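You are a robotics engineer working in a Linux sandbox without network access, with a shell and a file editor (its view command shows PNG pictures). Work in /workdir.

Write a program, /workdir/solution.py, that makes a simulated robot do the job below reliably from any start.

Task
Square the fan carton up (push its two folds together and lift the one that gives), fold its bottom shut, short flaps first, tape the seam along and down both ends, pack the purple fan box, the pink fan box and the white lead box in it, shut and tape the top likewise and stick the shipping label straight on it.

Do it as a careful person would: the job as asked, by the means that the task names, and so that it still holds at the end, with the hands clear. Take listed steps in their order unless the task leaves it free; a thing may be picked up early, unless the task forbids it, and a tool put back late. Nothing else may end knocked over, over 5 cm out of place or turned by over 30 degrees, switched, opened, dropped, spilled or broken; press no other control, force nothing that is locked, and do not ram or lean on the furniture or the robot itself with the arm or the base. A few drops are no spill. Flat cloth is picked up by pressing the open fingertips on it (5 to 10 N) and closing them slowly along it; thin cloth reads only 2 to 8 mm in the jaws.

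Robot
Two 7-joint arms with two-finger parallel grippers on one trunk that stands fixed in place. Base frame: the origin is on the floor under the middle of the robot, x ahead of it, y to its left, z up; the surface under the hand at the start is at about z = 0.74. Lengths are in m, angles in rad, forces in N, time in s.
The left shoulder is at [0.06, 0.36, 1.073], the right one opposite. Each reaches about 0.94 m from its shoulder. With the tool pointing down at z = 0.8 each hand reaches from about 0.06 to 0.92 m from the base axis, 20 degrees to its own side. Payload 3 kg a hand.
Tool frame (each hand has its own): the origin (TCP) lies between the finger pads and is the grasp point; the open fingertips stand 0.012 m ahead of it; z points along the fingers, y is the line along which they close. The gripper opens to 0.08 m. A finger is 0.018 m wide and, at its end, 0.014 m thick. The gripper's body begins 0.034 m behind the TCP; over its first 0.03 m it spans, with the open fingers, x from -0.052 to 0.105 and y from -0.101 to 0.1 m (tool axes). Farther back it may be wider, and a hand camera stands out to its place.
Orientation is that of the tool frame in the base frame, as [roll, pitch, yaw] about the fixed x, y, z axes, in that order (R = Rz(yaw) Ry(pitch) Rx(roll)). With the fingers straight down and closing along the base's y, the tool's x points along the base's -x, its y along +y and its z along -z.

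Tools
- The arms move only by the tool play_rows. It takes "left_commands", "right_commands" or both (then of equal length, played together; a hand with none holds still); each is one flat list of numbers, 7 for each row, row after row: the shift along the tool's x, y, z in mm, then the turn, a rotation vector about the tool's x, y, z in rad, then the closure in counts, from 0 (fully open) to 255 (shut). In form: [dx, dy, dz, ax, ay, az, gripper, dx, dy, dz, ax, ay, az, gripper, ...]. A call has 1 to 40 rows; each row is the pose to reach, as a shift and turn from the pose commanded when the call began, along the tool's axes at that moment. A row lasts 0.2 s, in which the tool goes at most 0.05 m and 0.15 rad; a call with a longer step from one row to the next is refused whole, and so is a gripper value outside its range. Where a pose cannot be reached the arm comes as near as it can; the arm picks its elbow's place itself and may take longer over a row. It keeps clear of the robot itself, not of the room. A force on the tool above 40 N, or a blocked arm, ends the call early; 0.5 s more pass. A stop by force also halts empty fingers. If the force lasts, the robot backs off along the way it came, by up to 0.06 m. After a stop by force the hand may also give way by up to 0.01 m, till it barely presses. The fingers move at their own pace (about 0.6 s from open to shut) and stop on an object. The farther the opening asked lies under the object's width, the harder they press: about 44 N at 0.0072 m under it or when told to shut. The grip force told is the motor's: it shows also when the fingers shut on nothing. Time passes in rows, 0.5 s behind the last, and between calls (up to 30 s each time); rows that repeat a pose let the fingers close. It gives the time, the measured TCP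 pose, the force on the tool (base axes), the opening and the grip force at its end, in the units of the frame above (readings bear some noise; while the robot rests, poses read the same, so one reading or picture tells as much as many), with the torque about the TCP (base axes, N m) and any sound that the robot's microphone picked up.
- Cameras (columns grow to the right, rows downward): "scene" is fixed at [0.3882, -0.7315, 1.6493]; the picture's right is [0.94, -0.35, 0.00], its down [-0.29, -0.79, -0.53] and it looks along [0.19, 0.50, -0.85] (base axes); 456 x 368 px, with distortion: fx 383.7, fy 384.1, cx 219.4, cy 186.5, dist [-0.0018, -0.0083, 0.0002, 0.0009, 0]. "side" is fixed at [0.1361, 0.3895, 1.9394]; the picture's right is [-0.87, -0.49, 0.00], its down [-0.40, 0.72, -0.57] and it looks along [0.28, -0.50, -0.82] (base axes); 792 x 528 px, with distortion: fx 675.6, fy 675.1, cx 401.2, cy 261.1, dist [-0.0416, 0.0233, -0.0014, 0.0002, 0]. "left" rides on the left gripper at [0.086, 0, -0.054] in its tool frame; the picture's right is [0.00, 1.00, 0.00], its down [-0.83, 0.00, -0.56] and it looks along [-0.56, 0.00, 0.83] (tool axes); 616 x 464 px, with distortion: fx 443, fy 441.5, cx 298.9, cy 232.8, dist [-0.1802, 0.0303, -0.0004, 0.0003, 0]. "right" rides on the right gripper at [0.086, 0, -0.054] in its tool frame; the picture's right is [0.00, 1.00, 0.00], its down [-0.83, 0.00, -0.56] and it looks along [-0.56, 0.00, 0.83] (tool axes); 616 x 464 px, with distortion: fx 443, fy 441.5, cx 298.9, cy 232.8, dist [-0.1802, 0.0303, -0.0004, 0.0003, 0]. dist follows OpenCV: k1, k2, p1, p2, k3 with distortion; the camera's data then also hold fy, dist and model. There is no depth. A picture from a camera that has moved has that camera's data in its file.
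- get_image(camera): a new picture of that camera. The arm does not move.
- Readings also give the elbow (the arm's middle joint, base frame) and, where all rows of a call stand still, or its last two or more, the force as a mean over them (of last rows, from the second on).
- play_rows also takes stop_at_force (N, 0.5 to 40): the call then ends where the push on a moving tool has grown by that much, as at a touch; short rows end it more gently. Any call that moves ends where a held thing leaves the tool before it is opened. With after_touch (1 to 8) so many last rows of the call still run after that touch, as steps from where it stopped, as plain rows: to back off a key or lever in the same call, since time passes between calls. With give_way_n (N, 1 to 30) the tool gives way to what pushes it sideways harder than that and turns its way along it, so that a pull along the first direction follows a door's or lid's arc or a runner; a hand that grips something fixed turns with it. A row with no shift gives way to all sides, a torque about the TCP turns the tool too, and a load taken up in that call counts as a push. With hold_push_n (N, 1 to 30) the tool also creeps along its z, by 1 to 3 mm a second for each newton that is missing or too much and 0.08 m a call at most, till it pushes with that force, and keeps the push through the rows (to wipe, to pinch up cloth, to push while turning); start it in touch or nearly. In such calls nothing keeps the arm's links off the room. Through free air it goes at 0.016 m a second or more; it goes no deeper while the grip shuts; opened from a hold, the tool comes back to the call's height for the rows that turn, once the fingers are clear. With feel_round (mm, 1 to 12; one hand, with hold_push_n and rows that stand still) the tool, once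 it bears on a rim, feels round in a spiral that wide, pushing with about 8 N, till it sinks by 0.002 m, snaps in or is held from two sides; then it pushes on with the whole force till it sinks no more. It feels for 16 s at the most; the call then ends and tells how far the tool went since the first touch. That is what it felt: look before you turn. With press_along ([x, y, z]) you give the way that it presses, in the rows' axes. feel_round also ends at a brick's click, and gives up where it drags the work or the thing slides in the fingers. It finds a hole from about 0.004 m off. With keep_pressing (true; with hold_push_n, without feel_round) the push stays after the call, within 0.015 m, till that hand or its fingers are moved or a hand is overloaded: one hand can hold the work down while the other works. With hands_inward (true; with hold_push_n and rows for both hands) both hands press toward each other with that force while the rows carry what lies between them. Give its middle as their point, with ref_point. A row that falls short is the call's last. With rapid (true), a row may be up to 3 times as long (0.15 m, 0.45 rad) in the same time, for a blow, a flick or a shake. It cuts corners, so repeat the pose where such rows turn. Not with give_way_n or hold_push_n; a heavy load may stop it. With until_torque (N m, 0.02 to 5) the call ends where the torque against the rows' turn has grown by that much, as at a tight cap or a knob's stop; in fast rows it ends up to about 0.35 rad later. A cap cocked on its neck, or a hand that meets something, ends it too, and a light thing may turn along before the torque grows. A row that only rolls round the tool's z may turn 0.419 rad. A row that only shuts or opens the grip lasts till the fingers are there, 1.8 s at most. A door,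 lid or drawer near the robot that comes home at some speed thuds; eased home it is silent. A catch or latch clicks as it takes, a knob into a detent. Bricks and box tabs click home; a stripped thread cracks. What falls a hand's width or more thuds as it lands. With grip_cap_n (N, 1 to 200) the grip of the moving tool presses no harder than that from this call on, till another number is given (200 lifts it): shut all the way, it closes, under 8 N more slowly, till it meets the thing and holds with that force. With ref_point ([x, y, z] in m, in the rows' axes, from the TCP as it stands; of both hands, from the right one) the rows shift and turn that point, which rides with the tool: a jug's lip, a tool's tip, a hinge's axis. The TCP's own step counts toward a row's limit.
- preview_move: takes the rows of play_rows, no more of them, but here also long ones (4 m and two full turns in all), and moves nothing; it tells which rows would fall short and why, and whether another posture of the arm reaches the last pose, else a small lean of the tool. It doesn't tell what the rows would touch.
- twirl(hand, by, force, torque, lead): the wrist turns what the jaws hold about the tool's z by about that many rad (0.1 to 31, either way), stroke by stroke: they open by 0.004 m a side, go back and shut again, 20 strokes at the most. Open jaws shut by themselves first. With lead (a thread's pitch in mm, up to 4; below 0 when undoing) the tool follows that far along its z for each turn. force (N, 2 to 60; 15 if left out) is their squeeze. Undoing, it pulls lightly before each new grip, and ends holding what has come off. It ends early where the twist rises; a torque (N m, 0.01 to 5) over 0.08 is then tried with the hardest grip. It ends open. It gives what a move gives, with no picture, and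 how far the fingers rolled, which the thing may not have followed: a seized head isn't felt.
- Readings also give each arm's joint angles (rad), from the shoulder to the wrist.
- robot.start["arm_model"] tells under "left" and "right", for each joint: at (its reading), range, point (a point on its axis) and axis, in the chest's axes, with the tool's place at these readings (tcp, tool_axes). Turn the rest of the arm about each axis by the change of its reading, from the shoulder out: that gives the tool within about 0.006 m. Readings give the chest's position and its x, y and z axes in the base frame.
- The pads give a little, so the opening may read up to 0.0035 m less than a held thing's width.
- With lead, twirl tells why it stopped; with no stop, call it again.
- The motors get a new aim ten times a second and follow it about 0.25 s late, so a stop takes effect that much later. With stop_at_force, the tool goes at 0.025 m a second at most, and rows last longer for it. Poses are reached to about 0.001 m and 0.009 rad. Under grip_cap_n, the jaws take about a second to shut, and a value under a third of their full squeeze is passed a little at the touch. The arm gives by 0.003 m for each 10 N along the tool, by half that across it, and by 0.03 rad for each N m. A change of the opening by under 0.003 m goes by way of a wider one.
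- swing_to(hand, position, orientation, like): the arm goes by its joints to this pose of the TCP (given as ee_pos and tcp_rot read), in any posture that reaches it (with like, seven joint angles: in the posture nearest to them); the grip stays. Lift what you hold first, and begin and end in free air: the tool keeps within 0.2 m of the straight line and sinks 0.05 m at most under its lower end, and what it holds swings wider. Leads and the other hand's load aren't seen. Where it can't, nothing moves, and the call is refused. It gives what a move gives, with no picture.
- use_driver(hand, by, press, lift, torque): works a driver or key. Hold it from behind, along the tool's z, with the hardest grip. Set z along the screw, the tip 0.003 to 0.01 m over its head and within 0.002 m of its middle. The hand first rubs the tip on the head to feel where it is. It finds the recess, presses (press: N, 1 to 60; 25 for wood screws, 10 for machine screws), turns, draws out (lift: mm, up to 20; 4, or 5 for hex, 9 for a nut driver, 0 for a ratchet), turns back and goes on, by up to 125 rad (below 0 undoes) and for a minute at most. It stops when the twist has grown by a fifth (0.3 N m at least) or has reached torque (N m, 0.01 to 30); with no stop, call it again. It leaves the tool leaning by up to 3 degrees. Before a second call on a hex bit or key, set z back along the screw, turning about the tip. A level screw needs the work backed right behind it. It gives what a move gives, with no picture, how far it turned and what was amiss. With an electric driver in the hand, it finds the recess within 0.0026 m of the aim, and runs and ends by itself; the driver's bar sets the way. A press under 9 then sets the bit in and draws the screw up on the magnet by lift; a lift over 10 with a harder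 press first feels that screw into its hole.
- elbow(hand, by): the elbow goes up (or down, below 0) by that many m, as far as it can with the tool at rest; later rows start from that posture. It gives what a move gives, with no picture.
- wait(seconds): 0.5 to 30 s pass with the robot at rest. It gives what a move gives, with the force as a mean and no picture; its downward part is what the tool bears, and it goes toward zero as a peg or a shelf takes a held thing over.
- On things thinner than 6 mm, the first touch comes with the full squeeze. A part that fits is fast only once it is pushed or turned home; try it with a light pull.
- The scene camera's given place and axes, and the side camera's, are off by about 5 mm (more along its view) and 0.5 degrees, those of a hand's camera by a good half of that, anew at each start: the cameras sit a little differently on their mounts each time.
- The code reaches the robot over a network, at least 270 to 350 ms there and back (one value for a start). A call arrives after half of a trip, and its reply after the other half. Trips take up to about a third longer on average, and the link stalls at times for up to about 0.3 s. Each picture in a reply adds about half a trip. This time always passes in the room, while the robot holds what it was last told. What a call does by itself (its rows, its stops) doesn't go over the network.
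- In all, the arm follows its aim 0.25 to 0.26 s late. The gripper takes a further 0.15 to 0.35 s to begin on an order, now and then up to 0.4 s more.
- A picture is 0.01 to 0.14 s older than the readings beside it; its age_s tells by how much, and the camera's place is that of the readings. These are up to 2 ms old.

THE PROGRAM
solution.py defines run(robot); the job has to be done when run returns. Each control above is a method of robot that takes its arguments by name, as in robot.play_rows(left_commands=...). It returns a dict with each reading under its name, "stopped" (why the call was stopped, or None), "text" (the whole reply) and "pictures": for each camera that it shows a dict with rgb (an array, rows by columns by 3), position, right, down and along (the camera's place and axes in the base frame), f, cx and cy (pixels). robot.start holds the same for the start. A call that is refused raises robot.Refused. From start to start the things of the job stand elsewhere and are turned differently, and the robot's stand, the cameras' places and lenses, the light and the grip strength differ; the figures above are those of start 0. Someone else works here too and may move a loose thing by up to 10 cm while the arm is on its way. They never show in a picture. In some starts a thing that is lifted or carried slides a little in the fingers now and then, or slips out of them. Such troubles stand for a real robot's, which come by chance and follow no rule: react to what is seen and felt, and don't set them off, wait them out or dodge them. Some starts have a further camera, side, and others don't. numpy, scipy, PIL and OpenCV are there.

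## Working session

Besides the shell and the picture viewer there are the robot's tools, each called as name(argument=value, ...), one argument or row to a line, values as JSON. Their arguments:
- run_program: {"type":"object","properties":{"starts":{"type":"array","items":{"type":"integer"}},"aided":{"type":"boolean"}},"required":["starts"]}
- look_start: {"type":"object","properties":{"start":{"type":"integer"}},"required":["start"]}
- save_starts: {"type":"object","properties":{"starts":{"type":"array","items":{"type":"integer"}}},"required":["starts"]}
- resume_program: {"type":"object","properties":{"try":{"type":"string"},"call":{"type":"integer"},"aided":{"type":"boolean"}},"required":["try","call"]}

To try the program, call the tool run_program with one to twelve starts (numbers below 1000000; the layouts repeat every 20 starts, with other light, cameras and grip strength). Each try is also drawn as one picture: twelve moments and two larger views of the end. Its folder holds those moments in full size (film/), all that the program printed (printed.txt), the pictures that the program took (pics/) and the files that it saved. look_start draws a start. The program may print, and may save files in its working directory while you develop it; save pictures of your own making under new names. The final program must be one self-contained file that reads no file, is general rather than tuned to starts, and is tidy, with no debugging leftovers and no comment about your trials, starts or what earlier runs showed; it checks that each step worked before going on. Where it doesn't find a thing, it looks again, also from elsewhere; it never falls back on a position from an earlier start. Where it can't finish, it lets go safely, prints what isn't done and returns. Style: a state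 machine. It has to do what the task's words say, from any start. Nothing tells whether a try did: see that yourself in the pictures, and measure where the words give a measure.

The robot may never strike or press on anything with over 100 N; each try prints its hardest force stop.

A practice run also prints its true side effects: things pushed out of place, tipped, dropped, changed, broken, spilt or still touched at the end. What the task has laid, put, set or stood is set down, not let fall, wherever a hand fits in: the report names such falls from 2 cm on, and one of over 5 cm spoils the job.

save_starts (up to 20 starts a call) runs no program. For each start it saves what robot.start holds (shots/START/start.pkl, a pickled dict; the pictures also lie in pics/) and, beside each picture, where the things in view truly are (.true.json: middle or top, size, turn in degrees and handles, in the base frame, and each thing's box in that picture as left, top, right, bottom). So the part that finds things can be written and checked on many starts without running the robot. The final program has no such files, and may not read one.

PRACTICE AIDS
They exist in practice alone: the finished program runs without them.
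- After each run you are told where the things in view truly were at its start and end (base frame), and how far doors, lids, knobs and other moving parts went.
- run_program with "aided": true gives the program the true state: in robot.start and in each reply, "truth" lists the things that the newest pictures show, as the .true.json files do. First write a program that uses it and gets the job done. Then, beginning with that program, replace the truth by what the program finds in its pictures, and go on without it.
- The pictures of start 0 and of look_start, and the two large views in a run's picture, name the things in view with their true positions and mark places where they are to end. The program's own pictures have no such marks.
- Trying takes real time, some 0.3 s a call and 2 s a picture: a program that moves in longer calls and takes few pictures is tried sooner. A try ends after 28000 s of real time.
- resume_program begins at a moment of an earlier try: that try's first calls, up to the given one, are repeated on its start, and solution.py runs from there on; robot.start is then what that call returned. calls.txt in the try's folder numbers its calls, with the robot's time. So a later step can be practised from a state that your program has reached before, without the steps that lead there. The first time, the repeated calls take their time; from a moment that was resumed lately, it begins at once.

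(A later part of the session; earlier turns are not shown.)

```bash
cd /workdir; cat trace.py dev.py mk.sh; ls runs | tail -20; ls runs/048_start34; cat runs/048_start34/states.txt | head -40; cat fake.py
```

```text
"""trace.py RUN [from to] [q]"""
import sys,glob,pickle,re,numpy as np
def load(run):
    d=glob.glob('/workdir/runs/%s*'%run)[0]; f=open(d+'/log.pkl','rb'); out=[]
    while True:
        try: n,kw,r=pickle.load(f)
        except EOFError: return d,out
        out.append((n,kw,pickle.loads(r)))
if __name__=='__main__':
    d,L=load(sys.argv[1]); src=open(d+'/solution.py').read().split('\n'); a=[int(x) for x in sys.argv[2:] if x.lstrip('-').isdigit()]; a=(a+[0,10**6][len(a):]); T={}; last=''
    if a[0]<0: a[0]+=len(L)
    for i,(n,kw,r) in enumerate(L):
        if isinstance(r,dict):
            for t in r.get('truth',[]): T[t['name']]=t
        if not a[0]<=i<=a[1] or n=='start': continue
        w=kw.get('where',[]); line=src[w[0][1]-1].strip().replace('hands.','').replace('self.','')[:34] if w else ''
        if isinstance(r,str): print(i,n,line,'REFUSED',r); continue
        if n=='get_image':
            if 'p' in sys.argv[2:]: print(i,'pic',kw['camera'])
            continue
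        o='%d %s%s|'%(i,'' if n=='play_rows' else n[:5]+' ',line)
        for h in('left','right'):
            if h+'_commands' in kw or kw.get('hand')==h or np.linalg.norm(r[h+'_force'])>2.5:
                o+=' %s F%s g%.0f'%(h[0].upper(),','.join('%.0f'%x for x in r[h+'_force']),r[h+'_finger_gap']*1000)
                if 'x' in sys.argv[2:]: o+=' '+','.join('%.0f'%(x*1000) for x in r[h+'_ee_pos'])
                if 'q' in sys.argv[2:]: o+=' q'+','.join('%.1f'%x for x in r[h+'_joint angles'])
                if 'm' in sys.argv[2:]: o+=' M'+','.join('%.2f'%x for x in r[h+'_moment'])
        s=' '.join(''.join(w[0] for w in k.split()[2:])+'=%.0f'%t['now'] for k,t in sorted(T.items()) if abs(t.get('now',0))>2.5 and 'back wall' not in k and 'right wall' not in k)
        if 'fan carton' in T: c=T['fan carton']; s+=' c%s/%d/%d'%(','.join('%.0f'%(x*1000) for x in c['centre']),c['yaw'],c['tilt'])
        if s!=last: o+=' | '+s; last=s
        ex=[l for l in r['text'].split('\n') if not l.startswith(('t:','left_','right_','chest','left joints','right joints','stops so far','head'))]
        print(o,' '.join('TOUCH' if 'as much as was asked' in l else '!!'+l[:170] for l in ex))

_run=run
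def run(robot):
    import pickle, builtins, sys, linecache, traceback
    np.set_printoptions(precision=4, suppress=True, linewidth=160)
    class Proxy:
        def __init__(s):
            s.Refused=robot.Refused; s.old=[]; s.f=open('log.pkl','wb'); s.n=0; s.truth={}
            if REPLAY:
                with open('/workdir/runs/%s/log.pkl'%REPLAY[0],'rb') as f:
                    for i in range(REPLAY[1]+1): s.old.append(pickle.load(f))
                s.start=pickle.loads(s.old[0][2])
            else:
                s.start=robot.start
                if 'arm_model' not in s.start: s.start=dict(s.start,arm_model=pickle.load(open('/workdir/shots/6/start.pkl','rb'))['arm_model'])
            s.keep('start',{},s.start)
        def keep(s,name,kw,r):
            f=sys._getframe(2); where=[]
            while f:
                if type(f.f_locals.get('self')).__name__ not in('Hands','Arm') and f.f_code.co_name not in('run','<module>','attempt','att','wrapped','g') and f.f_globals is globals(): where.append((f.f_code.co_name,f.f_lineno))
                f=f.f_back
            if isinstance(r,dict):
                for t in r.get('truth',[]): s.truth[t['name']]=t
            pickle.dump((name,dict(kw,where=where),pickle.dumps(r)),s.f); s.f.flush()
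        def __getattr__(s,name):
            def call(**kw):
                s.n+=1
                if s.n<len(s.old):
                    nm,k,r=s.old[s.n]; r=pickle.loads(r)
                    if nm!=name: raise SystemExit('replay diverged at %d: %s was %s'%(s.n,name,nm))
                    for a in kw:
                        if a.endswith('commands') and (a not in k or len(k[a])!=len(kw[a]) or np.abs(np.array(k[a])-kw[a]).max()>0.05): _print('replay differs at',s.n)
                else:
                    try: r=getattr(robot,name)(**kw)
                    except robot.Refused as e: r=str(e)
                s.keep(name,kw,r)
                if isinstance(r,str): raise robot.Refused(r)
                return r
            return call
    _print=builtins.print
    px=Proxy()
    def quiet(*a,**k):
        if px.n>=len(px.old): _print('#%d'%px.n,*a,**k)
    globals()['print']=quiet
    _find=Shape.find; notes=open('finds.pkl','wb')
    def find(s,pictures,guess,*a,**k):
        r=_find(s,pictures,guess,*a,**k); f=sys._getframe(1)
        pickle.dump((px.n,f.f_code.co_name,f.f_locals.get('name','carton'),np.array(guess),r,dict(px.truth)),notes); notes.flush()
        return r
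    Shape.find=find
    if LENIENT:
        def lenient(ok,why):
            if not ok: print('WARN',why)
        globals()['require']=lenient
    def watch(name,forced):
        f=getattr(Eyes,name)
        def g(*a):
            r=f(*a); print('  ',name,r)
            return forced if name in FORCED else r
        setattr(Eyes,name,g)
    watch('taped',True); watch('inside',True); watch('label_on',0)
    _hp=handle_pivot
    def hp(*a): r=_hp(*a); print('   pivot %.1f'%r); return r
    globals()['handle_pivot']=hp
    _att=attempt
    def att(action):
        def wrapped():
            try: return action()
            except Exception as e:
                if not isinstance(e,(Trouble,robot.Refused)): print(traceback.format_exc()[-600:])
                raise
        wrapped.__name__=action.__name__
        return _att(wrapped)
    globals()['attempt']=att
    def quiet(*a,**k):
        if len(a)==1 and hasattr(Job,str(a[0])): open('states.txt','a').write('%d %s\n'%(px.n,a[0]))
        else: _print('#%d'%px.n,*a,**k)
    globals()['print']=quiet
    try: _run(px)
    except (Trouble,robot.Refused) as e:
        print('ABORT',e)
        try: px.get_image(camera='side')
        except robot.Refused: pass
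#!/bin/bash
cd /workdir
{ cat ${SRC:-core.py things.py sight.py eyes.py job.py}; if [ -n "$1" ]; then echo "REPLAY=('$(basename $(ls -d runs/$1*))',$2)"; else echo "REPLAY=None"; fi; echo "LENIENT=${LENIENT:-0}"; echo "FORCED='${FORCED}'"; cat dev.py; } > solution.py
python3 -m py_compile solution.py
043_start26
044_start22
044_start26
045_start22
045_start26
045_start30
045_start36
046_start30
047_start41
047_start44
047_start53
047_start57
048_start23
048_start28
048_start34
048_start39
048_start45
048_start61
048_start64
048_start77
calls.txt
film
film.png
finds.pkl
log.pkl
pics
printed.txt
solution.py
states.txt
0 survey
12 make_room
12 stand_up
34 check_standing
40 square
56 fold_short
64 check_standing
70 square
86 fold_short
94 check_standing
100 square
116 fold_short
124 check_standing
130 square
146 fold_short
154 check_standing
160 square
"""offline kinematic check:  python3 fake.py [layouts]"""
import pickle,sys,json,os,warnings; warnings.simplefilter('ignore')
for f in ('core.py','things.py','sight.py','eyes.py','job.py','layouts.py'): exec(open('/workdir/'+f).read())
np.set_printoptions(precision=2,suppress=True,linewidth=170)
def off_segment(point, start, end):
    """Distance of a point from each of many line segments."""
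    run = end - start
    share = np.clip(((point - start) * run).sum(-1) / (run * run).sum(-1), 0, 1)
    return norm(start + share[..., None] * run - point, axis=-1)


def boxpts(x,y,z,n=(2,5,3)): return np.array([[a,b,c] for a in np.linspace(*x,n[0]) for b in np.linspace(*y,n[1]) for c in np.linspace(*z,n[2])])/1000
HANDP=np.vstack([boxpts((-20,20),(-102,102),(-35,-100),(2,9,3)),boxpts((-52,-28),(-15,15),(-44,-85),(2,2,2)),np.array([[x,y,z] for x,z in((93,-48),(110,-70),(93,-84),(76,-62),(55,-80)) for y in(-13,13)])/1000])
GUNP=np.array([[-107+55*cos(a),60+55*sin(a),z] for a in range(0,360,30) for z in(-27,27)]+[[13*cos(a),13*sin(a),z] for a in range(0,360,90) for z in(-27,27)]+[[-297,33,0],[-240,33,0]])/1000
def spheres(arm,q,gap,gun):
    p,R,P,A=arm.chain(q[None]); p,R,P,A=p[0],R[0],P[0],A[0]
    f=np.array([[x,s*(gap/2+t),z] for x in(-.009,.009) for s in(-1,1) for t,z in((.014,.012),(.026,-.025))])
    H=np.vstack([HANDP,f]+([(inv(GUN_GRIP)@np.c_[GUNP,np.ones(len(GUNP))].T).T[:,:3]] if gun else []))@R.T+p
    d=A[4]*np.sign(A[4]@(P[3]-P[4]))
    m=np.sign(-P[0][1]); y=A[5]*m
    S=[(P[0]+A[1]*s,.072) for s in(-.07,.07)]+[(P[0]-Z*s,.065) for s in(.1,.2)]+[(P[0]+(P[2]-P[0])*s,.06) for s in(.5,.75,1)]+[(P[3]+A[3]*s,.058) for s in(-.055,.055)]
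    S+=[(P[4]+d*s+y*o,r) for s,o,r in((.38,0,.06),(.3,0,.06),(.23,0,.06),(.19,.04,.045),(.14,.07,.035),(.07,.085,.035),(0,.08,.042))]+[(P[4],.053)]
    S+=[(p-R[:,2]*s,r) for s,r in((.14,.046),(.2,.05),(.245,.045))]+[(p+R@[.045,.045,-.128],.03)]
    L=[x for x,_ in S]; r=[x for _,x in S]
    return np.vstack([L,H]),np.r_[r,np.zeros(len(H))],len(L)
NM='sh sh col col up up up el el f38 f30 f23 f19 f14 f7 f0 wr l7 l7 l7 knob h'.split()
def boxdist(P,c,yaw,size):
    d=np.abs((P-c)@axes(Z,heading(yaw)))-np.array(size)/2
    return norm(np.maximum(d,0),axis=1)+np.minimum(d.max(1),0)
class Fake:
    class Refused(Exception): pass
    def __init__(s,n):
        s.start=pickle.load(open('/workdir/shots/%d/start.pkl'%n,'rb')); s.T=T=layout(n); s.arms={h:Arm(s.start,h) for h in HANDS}
        s.q={h:np.array(s.start[h+'_joint angles']) for h in HANDS}; s.gap={h:.08 for h in HANDS}; s.cmd={h:s.fk(h) for h in HANDS}
        s.obs={k:(np.array(t['centre']),t['yaw'],t['size']) for k,t in T.items() if isinstance(t,dict) and 'size' in t and 'centre' in t and k not in('fan carton','leaflet','shipping label') and t['size'][2]<0.2}
        e=T['edge']; s.obs['table']=(np.array([e+.4,0,.715]),0,(.8,2,.05)); s.obs['wall']=(np.array([.5,T['red tape gun']['centre'][1]-.27-.5,1]),0,(3,1,3))
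        s.obs['leaflet']=None
        s.gun=False; s.reset(); s.time=0; s.job=None; s.skip=set()
    def reset(s): s.w={}
    def note(s,k,v,what):
        if v<s.w.get(k,(9,))[0]:
            f=sys._getframe(1)
            while f and not isinstance(f.f_locals.get('self'),(Job,Eyes)): f=f.f_back
            s.w[k]=(v,what+'@%s%d'%(f.f_code.co_name[:3],f.f_lineno))
    def fk(s,h): p,R,_,_=s.arms[h].chain(s.q[h][None]); return pose(p[0],R[0])
    def check(s,hands,tag=''):
        S={h:spheres(s.arms[h],s.q[h],s.gap[h],s.gun and h=='right') for h in HANDS}
        for h in hands:
            a=s.arms[h]; m=np.minimum(s.q[h]-a.low,a.high-s.q[h]); s.note(h[0]+'J',m.min(),'j%d'%(m.argmin()+1)+tag)
            P,r,nl=S[h]; P,r,nl=P[4:],r[4:],nl-4
            for k,o in s.obs.items():
                if k in s.skip or (k=='red tape gun' and s.gun): continue
                d=(off_segment(P*[1,0,1],np.array([s.T['leaf'],0,.74]),np.array([s.T['leaf']+.097,0,1.005])) if o is None else boxdist(P,*o))-r
                if k=='red tape gun':
                    Q=(P-o[0])@axes(Z,heading(o[1]))-[.035,.009,0]
                    d=np.minimum(np.maximum(norm(Q[:,:2],axis=1)-.055,Q[:,2]-.027),np.minimum(boxdist(Q,np.array([-.125,-.027,0]),0,(.131,.022,.03)),boxdist(Q,np.array([.06,-.052,0]),0,(.12,.044,.056))))-r
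                if k=='table': d=d[:nl+len(HANDP)]
                i=d.argmin(); s.note(h[0]+'C',d[i],k.split()[0]+(':link%d'%i if i<nl else ':h%d'%(i-nl))+tag)
            c=getattr(s.job,'carton',None)
            if c is not None:
                top=c.rim+(FLAP if getattr(s,'open',True) else .01); n=len(P) if tag or getattr(s,'transit',0) else nl-4
                d=boxdist(P[:n],c.middle+Z*top/2,c.direction,(.247,.207,top))-r[:n]; s.note(h[0]+'C',d.min(),'carton:%d'%d.argmin()+tag)
        if s.gun:
            a=s.arms['right']; _,_,P,A=a.chain(s.q['right'][None]); tip=(s.fk('right')@[.115,0,0,1])[:3]
            s.note('rC',min(off_segment(tip,a.shoulder,a.shoulder-Z*.33),off_segment(tip,a.shoulder,P[0,2]),off_segment(tip,a.shoulder-.085*A[0,1],a.shoulder+.085*A[0,1]))-.085,'handle'+tag)
        nl=S['left'][2]
        for h,o in (HANDS,HANDS[::-1]):
            P,r,_=S[h]; d=norm(P[:,None]-S[o][0][:nl],axis=2)-r[:,None]-S[o][1][:nl]; i,j=np.unravel_index(d.argmin(),d.shape); s.note('AA',d.min(),'%s:%s/%s'%(h[0],NM[min(i,21)],NM[j])+tag)
            T=s.fk(o); Q=(P-T[:3,3])@T[:3,:3]
            for nm,c,z in (('body',(0,0,-.0675),(.04,.204,.065)),('back',(-.04,0,-.065),(.024,.03,.041)),('cam',(.093,0,-.066),(.034,.026,.036)),('fing',(0,0,-.012),(.018,s.gap[o]+.04,.047))):
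                d=boxdist(Q,np.array(c),0,z)-r; s.note('HH',d.min(),'%s%d/%s'%(h[0],d.argmin(),nm)+tag)
    def reply(s,stopped=None,text=''):
        r={'stopped':stopped,'text':text,'t':s.time}
        for h in HANDS:
            T=s.cmd[h]; r.update({h+'_ee_pos':T[:3,3],h+'_tcp_rot':Rotation.from_matrix(T[:3,:3]).as_euler('xyz'),h+'_force':[0,0,0],h+'_moment':[0,0,0],h+'_finger_gap':s.gap[h],h+'_joint angles':s.q[h]})
        return r
    def play_rows(s,stop_at_force=None,**kw):
        rows={h:np.reshape(kw[h+'_commands'],(-1,7)) for h in HANDS if h+'_commands' in kw}; base=dict(s.cmd); n=len(next(iter(rows.values())))
        if stop_at_force: n=(n+1)//2
        for k in range(n):
            for h,R in rows.items():
                s.cmd[h]=base[h]@pose(R[k,:3]/1000,Rotation.from_rotvec(R[k,3:6]).as_matrix()); s.gap[h]=.08*(1-R[k,6]/255)
                q,e,_,_=s.arms[h].solve(s.q[h][None],s.cmd[h],4); s.q[h]=q[0]; s.note(h[0]+'E',-e[0],str(s.cmd[h][:3,3]))
            if k%2==0 or k==n-1: s.check(rows)
        s.time+=n*.2+.9
        if os.environ.get('Q') in rows: print('        q',s.q[os.environ['Q']],s.cmd[os.environ['Q']][:3,3])
        return s.reply(*(('touch','as much as was asked') if stop_at_force else ()))
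    def wait(s,seconds): s.time+=seconds; return s.reply()
    def swing_to(s,hand,position,orientation,like):
        q0=s.q[hand]; s.cmd[hand]=pose(position,Rotation.from_euler('xyz',orientation).as_matrix())
        for t in np.linspace(0,1,9): s.q[hand]=q0+(np.array(like)-q0)*t; s.check([hand],'~')
        if os.environ.get('V'): print('      swing',hand,np.array(like))
        s.time+=4; return s.reply()
    def report(s):
        o=[]
        for k,lim in(('lE',-.002),('rE',-.002),('lJ',.08),('rJ',.08),('lC',.008),('rC',.008),('AA',.022),('HH',.01),('CC',.01)):
            if k in s.w and s.w[k][0]<lim: o.append('%s %.3f %s'%(k,*s.w[k]))
        s.reset(); return '; '.join(o)
def layout(n):
    T=things(n); x=json.load(open('/workdir/extra.json')).get(str(n),{}) if os.path.exists('/workdir/extra.json') else {}
    for k,v in x.items(): T.setdefault(k,v)
    if 'fan carton' not in T: T['fan carton']=dict(centre=[.55,-.25,.742],yaw=-90)
    c=np.array(T['fan carton']['centre']); u=heading(T['fan carton']['yaw'])
    if 'red tape gun' not in T: T['red tape gun']=dict(centre=list(c+u*.43+Z*.027),yaw=0,size=[.31,.128,.058])
    if 'label feeder' not in T: L=T['shipping label']; T['label feeder']=dict(centre=list(np.array(L['centre'])+.026*heading(L['yaw']+90)-Z*.038),yaw=L['yaw'],size=[.12,.118,.075])
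    if 'edge' not in T: T['edge']=T['red scrap tray']['centre'][0]-.29 if 'red scrap tray' in T else T['leaflet']['centre'][0]-.527 if 'leaflet' in T else T['label feeder']['centre'][0]-.34
    T['leaf']=T['leaflet']['centre'][0]-.097 if 'leaflet' in T else T['edge']+.42
    return T
exec(open('/workdir/fakejob.py').read())
```

```bash
cd /workdir; python3 trace.py 048_start34 54 64 x q; echo; python3 trace.py 048_start45 70 78 x q; echo; python3 trace.py 048_start23 92 103 x q; python3 trace.py 048_start64 72 78 x q; cat clear.py t_cl.py
```

```text
54 prepare(**{hand: [p] for hand, p i| L F0,0,0 g40 325,-25,1366 q0.4,-0.2,0.5,1.5,0.1,1.8,-0.1 R F0,0,1 g40 411,-353,1366 q-0.2,-0.5,0.1,1.8,0.1,1.9,-1.5 | lw=90 c357,-101,891/-137/90 
57 prepare(left=[shifted(poke[0], Z *| L F0,-0,0 g0 463,296,1124 q0.2,-0.5,-0.0,2.4,0.0,1.2,-0.8 R F0,0,-1 g50 481,-472,1174 q-0.2,-0.4,-0.0,2.2,-0.0,1.3,-1.7 
58 swing prepare(left=[shifted(poke[0], Z *| R F0,0,0 g50 444,-510,1180 q0.1,-0.4,-0.3,2.2,-0.3,1.5,0.7 
59 swing prepare(left=[shifted(poke[0], Z *| L F-0,-0,-0 g0 454,114,1239 q0.2,-0.5,-0.0,2.4,1.2,1.3,-0.2 
60 prepare(left=[shifted(poke[0], Z *| L F1,0,-0 g0 480,5,1068 q0.4,-0.1,0.1,2.4,1.5,1.0,-0.6 R F-0,0,1 g50 376,-251,1072 q0.3,-0.5,0.1,2.5,-0.1,1.3,1.2 
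61 move(right=anchor, speed=0.1)| R F1,0,-0 g50 372,-258,1042 q0.3,-0.5,0.1,2.6,-0.1,1.3,1.2 | lw=89 c359,-100,891/-137/90 !!stopped in row 3 (right hand): the force on the tool passed its limit at 47 N (the readings are from after the stop); the commanded pose is now the measured one
62 grip(**{hand: min(gap(hand) + 0.01| L F-0,0,-1 g16 480,5,1068 q0.4,-0.1,0.1,2.4,1.5,1.0,-0.6 R F0,0,1 g66 372,-258,1043 q0.3,-0.5,0.1,2.6,-0.1,1.3,1.2 
63 shift(**{hand: Z * 0.01 - aim[hand| L F0,-0,-1 g16 482,32,1091 q0.3,-0.1,0.1,2.4,1.4,1.0,-0.5 R F-0,-1,-1 g66 378,-252,1082 q0.3,-0.5,0.1,2.5,-0.1,1.4,1.2 
64 shift(**{hand: Z * np.clip(TABLE +| L F-1,1,-1 g16 482,32,1092 q0.3,-0.1,0.1,2.4,1.4,1.0,-0.5 R F-1,0,0 g66 378,-252,1083 q0.3,-0.5,0.1,2.5,-0.1,1.4,1.2 

72 prepare(left=[shifted(poke[0], Z *| L F-0,0,-0 g0 460,295,1123 q0.2,-0.5,-0.0,2.4,0.0,1.2,-0.8 R F0,-0,0 g50 477,-477,1174 q-0.2,-0.4,-0.0,2.2,0.0,1.3,-1.8 | lw=90 c413,-100,891/-141/90 
73 swing prepare(left=[shifted(poke[0], Z *| R F-1,1,0 g50 442,-512,1179 q0.1,-0.4,-0.3,2.2,-0.3,1.5,0.7 
74 swing prepare(left=[shifted(poke[0], Z *| L F0,0,0 g0 443,115,1239 q0.2,-0.5,-0.0,2.4,1.2,1.3,-0.2 
75 prepare(left=[shifted(poke[0], Z *| L F0,0,-0 g0 538,-3,1070 q0.3,0.1,0.1,2.2,1.4,1.0,-0.6 R F0,1,0 g50 424,-248,1073 q0.3,-0.4,0.1,2.4,-0.1,1.3,1.2 
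76 move(right=anchor, speed=0.1)| R F0,-1,-0 g56 417,-256,1043 q0.3,-0.4,0.0,2.5,-0.1,1.2,1.2 | lw=90 c413,-99,891/-140/90 !!stopped in row 3 (right hand): the force on the tool passed its limit at 46 N (the readings are from after the stop); the commanded pose is now the measured one
77 grip(**{hand: min(gap(hand) + 0.01| L F-0,0,-0 g16 537,-3,1070 q0.3,0.1,0.1,2.2,1.4,1.0,-0.6 R F0,-0,-0 g72 417,-256,1043 q0.3,-0.4,0.0,2.5,-0.1,1.2,1.2 
78 shift(**{hand: Z * 0.01 - aim[hand| L F0,-1,-0 g16 540,24,1095 q0.3,0.0,0.1,2.2,1.3,1.1,-0.5 R F-0,-0,-0 g72 422,-251,1084 q0.3,-0.4,0.1,2.4,-0.1,1.3,1.2 

92 swing prepare(**{hand: [p] for hand, p i| R F-0,1,0 g40 480,-605,1173 q-0.5,-0.2,-0.1,2.1,-0.0,1.3,-1.9 | lw=90 c488,-210,891/-157/90 
93 swing prepare(**{hand: [p] for hand, p i| L F0,0,0 g40 477,275,1125 q0.2,-0.5,-0.0,2.4,0.1,1.1,-0.8 
94 prepare(**{hand: [p] for hand, p i| L F1,0,-1 g40 378,-92,1377 q0.4,0.0,0.6,1.3,-0.0,1.7,0.0 R F0,-0,-0 g40 493,-471,1364 q-0.4,-0.2,0.1,1.6,0.0,1.8,-1.6 
97 prepare(left=[shifted(poke[0], Z *| L F0,-0,2 g0 478,274,1125 q0.2,-0.5,-0.0,2.4,0.1,1.1,-0.8 R F-1,-0,-0 g50 479,-605,1173 q-0.5,-0.2,-0.0,2.1,-0.0,1.3,-1.9 
98 swing prepare(left=[shifted(poke[0], Z *| R F-0,0,1 g50 434,-624,1180 q-0.2,-0.2,-0.3,2.0,-0.3,1.5,0.7 
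99 swing prepare(left=[shifted(poke[0], Z *| L F-0,1,-0 g0 390,127,1240 q0.1,-0.5,-0.0,2.3,1.1,1.6,-0.4 
100 prepare(left=[shifted(poke[0], Z *| L F0,0,-0 g0 640,-150,1068 q0.4,0.7,0.2,1.3,1.1,1.2,-0.3 R F0,1,-0 g50 454,-354,1072 q-0.0,-0.3,0.1,2.4,-0.1,1.3,1.2 
101 move(right=anchor, speed=0.1)| R F-1,1,5 g55 447,-357,1044 q-0.0,-0.3,0.1,2.4,-0.1,1.2,1.2 | lw=90 c488,-211,891/-157/90 !!stopped in row 3 (right hand): the force on the tool passed its limit at 46 N (the readings are from after the stop); the commanded pose is now the measured one
102 grip(**{hand: min(gap(hand) + 0.01| L F-1,-0,0 g16 640,-150,1069 q0.4,0.7,0.2,1.3,1.1,1.2,-0.3 R F-0,-1,-0 g71 447,-357,1044 q-0.0,-0.3,0.1,2.5,-0.1,1.2,1.2 
103 shift(**{hand: Z * 0.01 - aim[hand| L F0,-0,0 g16 650,-124,1092 q0.3,0.7,0.2,1.3,1.1,1.3,-0.3 R F-0,-0,-1 g71 453,-355,1082 q-0.0,-0.3,0.1,2.4,-0.1,1.3,1.2 
72 prepare(left=[shifted(poke[0], Z *| L F-0,-0,-1 g0 464,297,1123 q0.2,-0.5,-0.0,2.4,0.0,1.2,-0.8 R F0,-0,0 g50 479,-456,1174 q-0.2,-0.4,-0.0,2.2,0.0,1.3,-1.7 | lw=91 c415,-49,891/-144/90 
73 swing prepare(left=[shifted(poke[0], Z *| R F-0,-0,-0 g50 520,-430,1180 q0.5,-0.5,-0.6,2.3,-0.1,1.1,0.9 
74 swing prepare(left=[shifted(poke[0], Z *| L F0,0,-0 g0 645,274,1240 q0.6,-0.3,-0.6,2.3,-1.2,-0.0,-0.5 
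75 prepare(left=[shifted(poke[0], Z *| L F-1,-0,0 g0 286,-154,1068 q0.9,-0.0,0.5,2.3,-1.4,1.0,0.6 R F1,1,-1 g50 556,-93,1072 q0.7,-0.1,-0.2,2.2,0.0,0.7,1.4 
76 move(right=anchor, speed=0.1)| R F-1,0,31 g52 569,-84,1042 q0.7,0.0,-0.2,2.2,0.1,0.6,1.4 | lw=91 c419,-47,895/-144/90 
77 grip(right=0)| R F-0,1,5 g12 571,-83,1049 q0.7,-0.0,-0.2,2.2,0.1,0.6,1.4 | lbf=22 lw=91 c420,-47,895/-144/90 !!stopped in row 1 (right hand): the force on the tool passed its limit at 42 N (the readings are from after the stop); the commanded pose is now the measured one
78 grip(**{hand: min(gap(hand) + 0.01| L F-1,-0,0 g16 286,-154,1068 q0.9,-0.0,0.5,2.3,-1.4,1.0,0.6 R F-1,-1,4 g28 571,-83,1051 q0.7,-0.0,-0.2,2.2,0.1,0.6,1.4 | lbf=21 lw=91 c416,-50,891/-144/90 
exec(''.join(open(f).read() for f in ('core.py','things.py','sight.py','eyes.py','job.py')))
def box(x0,x1,y0,y1,z0,z1,s=5):
    g=np.stack(np.meshgrid(*[np.linspace(a,b,max(2,int(abs(b-a)/s)+1)) for a,b in((x0,x1),(y0,y1),(z0,z1))],indexing='ij'),-1)
    m=np.ones(g.shape[:3],bool); m[1:-1,1:-1,1:-1]=0; return g[m]/1000
PARTS=dict(body=box(-20,20,-102,102,-100,-35),back=box(-52,-28,-15,15,-85,-44),cam=box(76,110,-13,13,-83,-48),
  link=np.array([[44*cos(a),44*sin(a),z] for a in range(0,360,15) for z in range(-170,-105,10)])/1000)
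def finger(gap,sign): return np.array([[x,sign*(gap/2*1000+t),z] for z in(12,6,0,-6,-12,-18,-25,-34) for x in(-9,0,9) for t in(0,np.interp(z,[-25,-8,12],[26,15,14]))])/1000
def pts(T,P): return P@T[:3,:3].T+T[:3,3]
def dbox(P,c,R,h):
    q=np.abs((P-c)@R)-h; return (norm(np.maximum(q,0),axis=1)+np.minimum(q.max(1),0)).min()
def panels(c,ang):
    B=np.array([c.end,c.side,Z]).T; out={'walls':(c.point(0,0,-c.rim/2+.002),B,np.array([OUTER_LENGTH,OUTER_WIDTH,c.rim/2+.002]))}
    for n,h,inw,L in(('near',c.point(HALF_LENGTH,0,0),-c.end,.098),('far',c.point(-HALF_LENGTH,0,0),c.end,.098),('left',c.point(0,-HALF_WIDTH,LONG_HINGE),c.side,.12),('right',c.point(0,HALF_WIDTH,LONG_HINGE),-c.side,.12)):
        a=ang.get(n,0); d=sin(a)*inw+cos(a)*Z; s=np.cross(Z,inw); out[n]=(h+d*.05,np.array([d,s,np.cross(d,s)]).T,np.array([.05,L,CARD/2]))
    return out
def clearance(T,c,ang):
    return min((round(dbox(pts(T,P),*b)*1000),pn,n) for pn,P in PARTS.items() for n,b in panels(c,ang).items())
def between(A,B):
    from scipy.spatial import cKDTree
    P=np.vstack(list(PARTS.values())); return round(cKDTree(pts(A,P)).query(pts(B,P))[0].min()*1000)
if __name__=='__main__':
    c=Carton([.53,-.13,.74],205,RIM_UPSIDE_DOWN)
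    def poking(turn, hinge, inward, angle, radius, away=0):
        point, normal = flap_face(hinge, inward, angle, radius)
        return fingertip_on(point + normal * away, normal, turn)
    aslant=heading(c.direction-45); slim=lambda l:leaning(aslant,l,np.cross(aslant,Z))
    holder = axes(-Z, -c.side); far_hinge = c.point(-HALF_LENGTH, 0.025, 0)
    R0=raking(far_hinge, c.end, 98, 0.074, holder); R=turned(R0, c.end, -20, c.point(0, 0.025 + FINGER_WIDTH / 2, 0))
    print('near',[clearance(poking(slim(68),c.point(HALF_LENGTH,-.03,0),-c.end,a,np.interp(a,[0,90],[.045,.028])),c,dict(near=a)) for a in(0,30,60,92)])
    for al,l0,l1,r in((.07,68,68,.062),(.09,68,45,.065),(.095,60,45,.07),(.095,55,55,.07),(.10,60,60,.07),(.09,45,45,.07)):
        T=[poking(slim(np.interp(a,[0,90],[l0,l1])),c.point(al,-HALF_WIDTH,LONG_HINGE),c.side,a,r) for a in(0,30,60,75,90)]
        print(al,l0,l1,r,[clearance(t,c,dict(near=92,far=95,left=a)) for t,a in zip(T,(0,30,60,75,90))],between(T[-1],R))
src=open('clear.py').read().split("if __name__")[0]; exec(src)
c=Carton(.58,-.14,197,90,RIM_UPRIGHT)
def poking(hinge, inward, angle, radius, aslant, lean, away=0):
    point, normal = flap_face(hinge, inward, angle, radius)
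    behind = heading(c.direction - aslant)
    return fingertip_on(point + normal * away, normal, leaning(behind, lean, np.cross(behind, Z)))
holder = axes(-Z, -c.side); far_hinge = c.point(-HALF_LENGTH, 0.016, 0)
RR=[raking(far_hinge, c.end, a, 0.074, holder) for a in (60,75,88,98)]
for AS in(30,37,45,52,60):
  for L in(52,58,64):
    T=[poking(c.point(HALF_LENGTH,-.03,0),-c.end,a,np.interp(a,[0,90],[.045,.027]),AS,L) for a in(0,30,60,75,92)]
    print(AS,L,' '.join('%d %s/%s'%clearance(t,c,dict(near=a)) for t,a in zip(T,(0,30,60,75,92))),'| R',min(between(T[-1],r) for r in RR))
for x,y in((.38,-.23),(.42,-.19),(.43,-.22),(.47,-.16),(.46,-.25),(.50,-.31),(.52,-.27),(.52,-.14)):
  for rim in RIM_UPRIGHT,RIM_UPSIDE_DOWN:
    c=Carton(x,y,290-140*x+88*y,90,rim)
    print(x,y,rim,[[round(norm(placed(WRIST,poking(c.point(HALF_LENGTH,-.03,0),-c.end,0,.05,AS,L,.03))-(.06,-.36,1.073)),3) for AS in(30,37,45,52,60)] for L in(58,64)])
```

```bash
cd /workdir; ls bak; grep -n "anchor" bak/job_04[5-8].py | head -20; python3 trace.py 048_start77 78 88 x q; python3 trace.py 048_start28 80 88 x q; cat runs/048_start77/states.txt | head -8
```

```text
core.py
core_047.py
core_048.py
eyes.py
job.py
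job_046.py
job_047.py
job_048.py
sight.py
things.py
bak/job_046.py:273:        anchor = pose(far_hinge + Z * 0.076, holder, (0, 0, TIP))
bak/job_046.py:293:                      right=[shifted(anchor, Z * 0.05), anchor, *far_flap, leant, *over_the_top, *right_flap])
bak/job_046.py:294:        hands.move(right=anchor, speed=0.1)
bak/job_047.py:309:        anchor = pose(far_hinge + Z * 0.076, holder, (0, 0, TIP))
bak/job_047.py:329:                      right=[shifted(anchor, Z * 0.05), anchor, *far_flap, leant, *over_the_top, *right_flap])
bak/job_047.py:330:        hands.move(right=anchor, speed=0.1)
bak/job_048.py:335:        anchor = turned(pose(hinge + Z * 0.076, axes(-Z, -c.side), (0, 0, TIP)), np.cross(Z, end), 14, hinge)
bak/job_048.py:345:                      right=[anchor @ pose(-Z * 0.05), *[anchor] * len(poke), *rake, leant])
bak/job_048.py:346:        hands.move(right=anchor, speed=0.1)
78 move(left=drawn_back, right=leant,| L F-0,0,0 g0 481,-75,1096 q-0.8,-0.8,1.6,2.2,2.2,0.1,-2.9 R F-0,-2,8 g80 647,-158,951 q0.4,0.4,-0.2,1.9,0.7,1.0,1.2 | bbf=-14 ftf=3 lbf=94 lw=90 rbf=93 c620,-39,891/-172/90 
79 prepare(left=poke, later=[*lifted,| L F0,-0,-1 g0 621,210,1239 q-0.8,-0.5,0.9,2.3,1.7,0.6,-3.0 R F-1,-2,9 g80 647,-157,951 q0.4,0.4,-0.2,1.9,0.7,1.0,1.2 
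80 swing prepare(left=poke, later=[*lifted,| L F-0,-0,0 g0 478,173,1167 q-0.1,-0.5,0.3,2.4,0.8,1.2,-1.6 R F-1,-2,9 g80 647,-157,951 q0.4,0.4,-0.2,1.9,0.7,1.0,1.2 
81 prepare(left=poke, later=[*lifted,| L F1,-0,-0 g0 529,-16,1110 q0.0,-0.0,0.6,2.2,0.8,0.7,-1.4 R F1,-0,8 g80 648,-157,950 q0.4,0.4,-0.2,1.9,0.7,1.0,1.2 | bbf=-14 lbf=94 lw=90 rbf=93 c621,-39,891/-172/90 
82 move(left=poke[1], speed=0.12)| L F0,-0,-0 g0 530,-16,1020 q0.1,0.1,0.6,2.2,0.9,0.5,-1.6 R F-0,-1,8 g80 648,-157,950 q0.4,0.4,-0.2,1.9,0.7,1.0,1.2 
83 move(left=poke[1:], speed=0.06)| L F-1,0,10 g0 543,-113,965 q0.2,0.4,0.6,2.0,0.7,0.3,-1.4 R F4,0,7 g80 648,-157,950 q0.4,0.4,-0.1,1.9,0.8,1.0,1.2 | bbf=-8 btf=5 fbf=83 lbf=94 lw=89 rbf=93 c622,-51,891/-172/90 
84 move(right=[shifted(aim['right'], | L F1,2,3 g14 543,-113,974 q0.2,0.4,0.6,2.0,0.7,0.3,-1.4 R F-0,-2,2 g80 645,-161,970 q0.3,0.3,-0.1,1.9,0.7,1.0,1.2 | btf=5 fbf=73 lbf=89 lw=89 rbf=89 c622,-54,892/-172/90 !!stopped in row 3 (left hand): the force on the tool passed its limit at 40 N (the readings are from after the stop); the commanded pose is now the measured one
85 grip(**{hand: min(gap(hand) + 0.01| L F1,2,3 g29 544,-112,976 q0.2,0.4,0.6,2.0,0.7,0.3,-1.4 R F-0,-0,0 g80 646,-159,968 q0.3,0.3,-0.1,1.9,0.7,1.0,1.2 | btf=5 fbf=70 lbf=89 lw=90 rbf=89 c618,-55,893/-172/90 
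86 shift(**{hand: Z * 0.01 - aim[hand| L F0,-0,-0 g29 541,-94,1004 q0.2,0.3,0.6,2.1,0.7,0.4,-1.4 R F-0,-1,0 g80 648,-174,1004 q0.3,0.3,-0.2,1.9,0.7,1.1,1.2 | btf=3 fbf=39 lbf=87 lw=90 rbf=86 c617,-56,894/-171/91 
87 shift(**{hand: Z * np.clip(TABLE +| L F-0,0,-0 g29 540,-94,1018 q0.2,0.3,0.6,2.1,0.7,0.4,-1.3 R F-0,-1,-0 g80 648,-175,1019 q0.3,0.3,-0.2,1.9,0.7,1.1,1.2 | btf=3 fbf=39 lbf=87 lw=90 rbf=86 c617,-54,891/-171/90 
88 prepare(**{hand: [p] for hand, p i| L F-0,1,0 g29 480,171,1165 q-0.1,-0.5,0.3,2.4,0.9,1.1,-1.6 R F-0,-0,-0 g80 465,-355,1204 q0.1,-0.4,-0.3,2.2,0.4,1.5,1.2 
80 move(left=drawn_back, right=leant,| L F0,0,0 g0 310,-125,1097 q0.8,-0.1,0.5,2.3,-1.3,1.1,0.5 R F1,-1,9 g79 492,-116,950 q0.5,0.1,-0.1,2.3,0.6,1.0,0.9 | bbf=-13 lbf=95 lw=89 rbf=92 c415,-25,891/-145/90 
81 prepare(left=poke, later=[*lifted,| L F-0,1,0 g0 646,299,1238 q0.4,-0.3,-0.4,2.2,-1.4,0.0,-0.3 R F-0,0,10 g79 492,-116,950 q0.5,0.1,-0.1,2.3,0.6,1.0,0.9 
82 swing prepare(left=poke, later=[*lifted,| L F1,-0,0 g0 534,196,1167 q-0.5,-0.5,0.6,2.4,1.0,0.9,-1.3 R F1,1,9 g79 492,-116,950 q0.5,0.1,-0.1,2.3,0.6,1.0,0.9 
83 prepare(left=poke, later=[*lifted,| L F1,0,0 g0 324,-47,1108 q-0.1,-0.9,1.1,2.6,1.3,0.7,-0.8 R F-0,-1,8 g79 492,-116,950 q0.5,0.1,-0.1,2.3,0.6,1.0,0.9 | bbf=-13 lbf=96 lw=89 rbf=92 c415,-25,891/-145/90 
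84 move(left=poke[1], speed=0.12)| L F-0,-0,-1 g0 324,-49,1020 q-0.2,-0.8,1.3,2.6,1.6,0.5,-1.0 R F0,0,9 g79 492,-116,950 q0.5,0.1,-0.1,2.3,0.6,1.0,0.9 
85 move(left=poke[1:], speed=0.06)| L F-2,-0,19 g0 382,-127,965 q-0.7,-0.8,1.8,2.3,1.8,0.5,-1.2 R F3,1,3 g80 492,-116,948 q0.5,0.1,-0.1,2.3,0.6,1.0,0.9 | bbf=-7 btf=7 fbf=83 lbf=97 lw=89 rbf=94 c422,-34,891/-145/90 
86 move(right=[shifted(aim['right'], | R F-4,-3,23 g80 494,-118,968 q0.5,0.1,-0.1,2.3,0.6,1.0,0.9 | btf=8 fbf=81 lbf=89 lw=89 rbf=89 c422,-33,891/-144/90 !!stopped in row 3 (left hand): the force on the tool passed its limit at 43 N (the readings are from after the stop); the commanded pose is now the measured one
87 grip(**{hand: min(gap(hand) + 0.01| L F1,1,-0 g28 381,-128,971 q-0.7,-0.7,1.7,2.3,1.7,0.5,-1.2 R F1,-0,16 g80 494,-117,966 q0.5,0.1,-0.1,2.3,0.6,1.0,0.9 | btf=8 fbf=82 lbf=90 lw=89 rbf=89 c422,-33,891/-144/90 
88 shift(**{hand: Z * 0.01 - aim[hand| L F-1,-0,-0 g28 370,-112,1003 q-0.6,-0.7,1.6,2.4,1.6,0.5,-1.1 R F-0,1,1 g80 501,-129,994 q0.5,0.1,-0.1,2.2,0.6,1.1,0.9 | btf=3 fbf=42 lbf=88 lw=89 rbf=86 c423,-33,898/-145/92 
0 survey
12 make_room
23 stand_up
45 check_standing
51 square
67 fold_short
78 fold_long
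87 check_standing
```

```bash
cd /workdir; for r in 048_start23 048_start61 048_start64 047_start57 047_start41 045_start26; do echo == $r; python3 trace.py $r 0 2000 x | grep -n -A3 -E "poke\[1:\]|left_flap\[1:\]|left_flap," | cut -c1-230 | head -9; done; sed -n 296,345p bak/job_047.py
```

```text
== 048_start23
145:172 move(left=poke[1:], speed=0.06)| L F1,1,5 g0 432,-302,962 R F-1,1,8 g80 529,-326,949 | bbf=-11 btf=6 fbf=86 lbf=94 lw=90 rbf=95 c493,-217,891/-157/90 
146-173 move(right=[shifted(aim['right'], | L F1,2,4 g0 432,-301,962 R F1,0,0 g80 540,-353,1080 | bbf=-5 btf=5 fbf=87 lbf=90 lw=90 rbf=90 c493,-216,891/-157/90 
147-174 prepare(right=rake, clear_of=[*lif| L F2,2,5 g0 432,-301,962 R F0,-0,0 g80 436,-504,1204 
148-175 swing prepare(right=rake, clear_of=[*lif| L F-0,1,4 g0 432,-301,962 R F0,0,-0 g80 403,-638,1191 
--
408:468 move(left=poke[1:], speed=0.06)| L F-2,2,4 g0 378,-293,863 R F0,3,7 g80 478,-313,851 | bbf=90 btf=-14 fbf=90 ftf=87 lbf=90 ltf=95 lw=88 rbf=90 rtf=93 c431,-201,793/25/90 
409-469 move(right=[shifted(aim['right'], | L F-0,1,4 g0 378,-293,862 R F-0,-0,1 g80 490,-340,983 | bbf=90 fbf=90 ftf=88 lbf=90 ltf=90 lw=88 rbf=90 rtf=90 c430,-201,792/25/90 
410-470 prepare(right=rake, clear_of=[*lif| L F-1,2,4 g0 378,-293,862 R F-1,0,-0 g80 433,-490,1205 | bbf=90 fbf=90 ftf=88 lbf=90 ltf=90 lw=88 rbf=90 rtf=90 c430,-201,793/25/90 
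411-471 swing prepare(right=rake, clear_of=[*lif| L F-1,0,4 g0 378,-293,862 R F0,0,1 g80 404,-625,1191 
== 048_start61
107:128 move(left=poke[1:], speed=0.06)| L F0,0,6 g0 336,-112,961 R F1,2,8 g80 443,-78,948 | bbf=-11 btf=5 fbf=87 lbf=96 lw=90 rbf=94 c351,-11,891/-130/90 
108-129 move(right=[shifted(aim['right'], | L F-0,1,4 g0 336,-112,961 R F-0,0,-0 g80 465,-98,1082 | bbf=-5 btf=5 fbf=88 lbf=90 lw=90 rbf=90 c351,-11,891/-130/90 
109-130 prepare(right=rake, clear_of=[*lif| L F-0,2,5 g0 336,-112,961 R F0,0,0 g80 395,-390,1206 
110-131 swing prepare(right=rake, clear_of=[*lif| L F-1,0,3 g0 336,-112,961 R F-1,-0,-0 g80 426,-524,1191 
== 048_start64
100:118 move(left=poke[1:], speed=0.06)| L F2,1,8 g0 388,-141,964 R F0,0,8 g80 500,-138,949 | bbf=-9 btf=6 fbf=84 lbf=95 lw=89 rbf=94 c438,-47,891/-148/90 
101-119 move(right=[shifted(aim['right'], | L F1,1,5 g0 387,-141,962 R F-0,0,-0 g80 515,-166,1082 | btf=6 fbf=86 lbf=90 lw=89 rbf=90 c437,-47,892/-148/90 
102-120 prepare(right=rake, clear_of=[*lif| L F-1,1,4 g0 388,-141,962 R F-0,0,0 g80 419,-369,1201 | btf=6 fbf=87 lbf=90 lw=89 rbf=90 c437,-47,892/-148/90 
103-121 swing prepare(right=rake, clear_of=[*lif| L F1,2,5 g0 387,-142,962 R F-0,0,1 g80 409,-506,1191 
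== 047_start57
66:80 move(left=left_flap, speed=0.06)| L F3,0,7 g0 526,-119,965 R F0,0,8 g80 644,-164,950 | bbf=-9 btf=4 fbf=84 lbf=94 lw=89 rbf=94 c621,-55,891/-172/90 
67-81 move(right=over_the_top, speed=0.1| L F1,0,5 g0 525,-120,964 R F1,0,-0 g80 729,-226,1029 | btf=4 fbf=87 lbf=90 lw=89 rbf=90 c620,-56,892/-172/90 
68-82 move(right=right_flap, speed=0.07)| L F-0,-2,4 g0 524,-121,963 R F0,3,5 g80 716,-131,959 | bbf=88 btf=4 fbf=88 lbf=90 lw=88 rbf=90 c616,-52,891/-169/90 
69-83 shift(right=-Z * 0.002, speed=0.02| L F2,-2,3 g0 524,-121,963 R F-1,3,6 g80 716,-131,958 | bbf=89 btf=4 fbf=88 lbf=90 lw=88 rbf=90 c616,-52,891/-169/90 
== 047_start41
== 045_start26
55:67 move(left=left_flap, speed=0.06)| L F1,5,13 g0 414,-127,968 R F2,-2,5 g80 536,-135,949 | bbf=-6 btf=7 fbf=80 lbf=96 lw=88 rbf=94 c488,-40,891/-156/90 
56-68 move(right=over_the_top, speed=0.1| L F1,2,4 g0 412,-129,964 R F-0,0,0 g80 632,-173,1030 | btf=5 fbf=87 lbf=90 lw=88 rbf=90 c484,-38,893/-154/90 
57-69 move(right=right_flap, speed=0.07)| L F-1,-2,3 g0 411,-130,964 R F-3,0,8 g80 596,-84,959 | bbf=86 btf=3 fbf=88 lbf=90 lw=88 rbf=90 c470,-30,891/-147/90 
58-70 shift(right=-Z * 0.002, speed=0.02| L F0,-2,3 g0 411,-129,963 R F-1,2,8 g79 596,-84,958 | bbf=87 btf=3 fbf=88 lbf=90 lw=88 rbf=90 c470,-30,891/-147/90 
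--
237:272 move(left=left_flap, speed=0.06)| L F-2,3,4 g0 410,-126,865 R F-0,1,8 g80 538,-136,850 | bbf=90 btf=-15 fbf=90 ftf=87 lbf=90 ltf=95 lw=88 rbf=90 rtf=94 c477,-28,792/24/90 
238-273 move(right=over_the_top, speed=0.1| L F-2,1,4 g0 410,-126,865 R F-0,1,0 g80 642,-169,932 | bbf=90 btf=-4 fbf=90 ftf=87 lbf=90 ltf=90 lw=88 rbf=90 rtf=90 c477,-28,792/24/90 
239-274 move(right=right_flap, speed=0.07)| L F-2,2,4 g0 410,-126,865 R F0,2,4 g80 600,-84,861 | bbf=90 btf=86 fbf=90 ftf=87 lbf=90 ltf=90 lw=88 rbf=90 rtf=90 c477,-29,792/24/90 
240-275 shift(right=-Z * 0.002, speed=0.02| R F-3,2,6 g80 600,-84,859 | bbf=90 btf=88 fbf=90 ftf=88 lbf=90 ltf=90 lw=88 rbf=90 rtf=90 c477,-29,792/24/90 
        def poking(hinge, inward, angle, radius, aslant, lean, away=0):
            """Shut fingers on a flap. The hand lies over the near left corner, its narrow side up."""
            point, normal = flap_face(hinge, inward, angle, radius)
            behind = heading(c.direction - aslant)
            return fingertip_on(point + normal * away, normal, leaning(behind, lean, np.cross(behind, Z)))

        near_hinge = c.point(HALF_LENGTH, -0.03, 0)
        near_flap = [poking(near_hinge, -c.end, 0, 0.05, AS[0], LE[0], 0.015)]
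        near_flap += [poking(near_hinge, -c.end, angle, *(np.interp(angle, [0, 90], ends) for ends in ((0.045, 0.027), AS, LE)))
                      for angle in (0, 15, 30, 45, 60, 75, 85, 92)]

        holder = axes(-Z, -c.side)
        far_hinge = c.point(-HALF_LENGTH, 0.016, 0)
        anchor = pose(far_hinge + Z * 0.076, holder, (0, 0, TIP))
        far_flap = [raking(far_hinge, c.end, angle, 0.074, holder) for angle in (0, 15, 30, 45, 60, 75, 88, 98)]
        leant = turned(far_flap[-1], c.end, -32, c.point(0, 0.016 + FINGER_WIDTH / 2, 0))

        left_hinge = c.point(0.098, -HALF_WIDTH, LONG_HINGE)
        left_flap = [poking(left_hinge, c.side, 0, 0.068, LA, 58, 0.03)]
        left_flap += [poking(left_hinge, c.side, angle, 0.068, LA, np.interp(angle, [0, 90], [58, 40]))
                      for angle in (0, 15, 30, 45, 60, 75, 90)]
        round_the_corner = [shifted(near_flap[-1], Z * 0.015 + c.end * 0.055), shifted(left_flap[0], c.end * 0.05)]

        rake = axes(-Z, c.end)
        right_hinge = c.point(-0.085, HALF_WIDTH, LONG_HINGE)
        right_flap = [raking(right_hinge, -c.side, angle, np.interp(angle, [0, 45, 90], [0.075, 0.07, HALF_WIDTH - 0.04]), rake)
                      for angle in (0, 15, 30, 45, 60, 75, 85, 90)]
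        over_the_top = [shifted(leant, Z * 0.02), shifted(far_flap[-1], Z * 0.125 + c.side * 0.03),
                        shifted(right_flap[0], Z * 0.05 + c.side * 0.03), shifted(right_flap[0], c.side * 0.03)]
        beside, straddle, aside = self.holds()

        hands.opening.update(left=0, right=0.05)
        hands.prepare(left=[shifted(near_flap[0], -c.side * 0.06 + Z * 0.08), *near_flap, *round_the_corner, *left_flap],
                      right=[shifted(anchor, Z * 0.05), anchor, *far_flap, leant, *over_the_top, *right_flap])
        hands.move(right=anchor, speed=0.1)
        hands.grip(right=0)
        require(hands.holds('right', CARD), 'the far flap was missed')
        hands.move(left=near_flap[0])
        hands.move(left=near_flap, speed=0.05)
        hands.grip(right=WIDE_OPEN)
        hands.move(right=far_flap, speed=0.07)
        hands.move(left=round_the_corner + left_flap[:1], right=leant, speed=0.12)
        hands.move(left=left_flap, speed=0.06)
        hands.move(right=over_the_top, speed=0.15)
        hands.move(right=right_flap, speed=0.07)
        hands.shift(right=-Z * 0.002, speed=0.02)
        hands.shift(left=Z * 0.04 - c.side * 0.13)
        hands.opening['left'] = WIDE_OPEN
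        hands.prepare(left=[beside, straddle, aside, beside], clear_of=self.tape_path(END_LEANS[-1]))
        hands.move(left=shifted(straddle, Z * 0.012), speed=0.12)
```

```bash
cd /workdir; ls runs/048_start77/film runs/048_start77/pics | head -60
```

```text
runs/048_start77/film:
00_0s.png
01_21s.png
02_43s.png
03_67s.png
04_93s.png
05_114s.png
06_152s.png
07_182s.png
08_220s.png
09_261s.png
10_310s.png
11_358s.png

runs/048_start77/pics:
000_left.json
000_left.png
000_right.json
000_right.png
000_scene.json
000_scene.png
000_side.json
000_side.png
006_left.json
006_left.png
007_right.json
007_right.png
014_left.json
014_left.png
015_right.json
015_right.png
020_right.json
020_right.png
023_right.json
023_right.png
036_left.json
036_left.png
037_right.json
037_right.png
039_left.json
039_left.png
040_right.json
040_right.png
065_left.json
065_left.png
066_right.json
066_right.png
085_left.json
085_left.png
086_right.json
086_right.png
117_left.json
117_left.png
118_right.json
118_right.png
135_left.json
135_left.png
136_right.json
136_right.png
152_left.json
```

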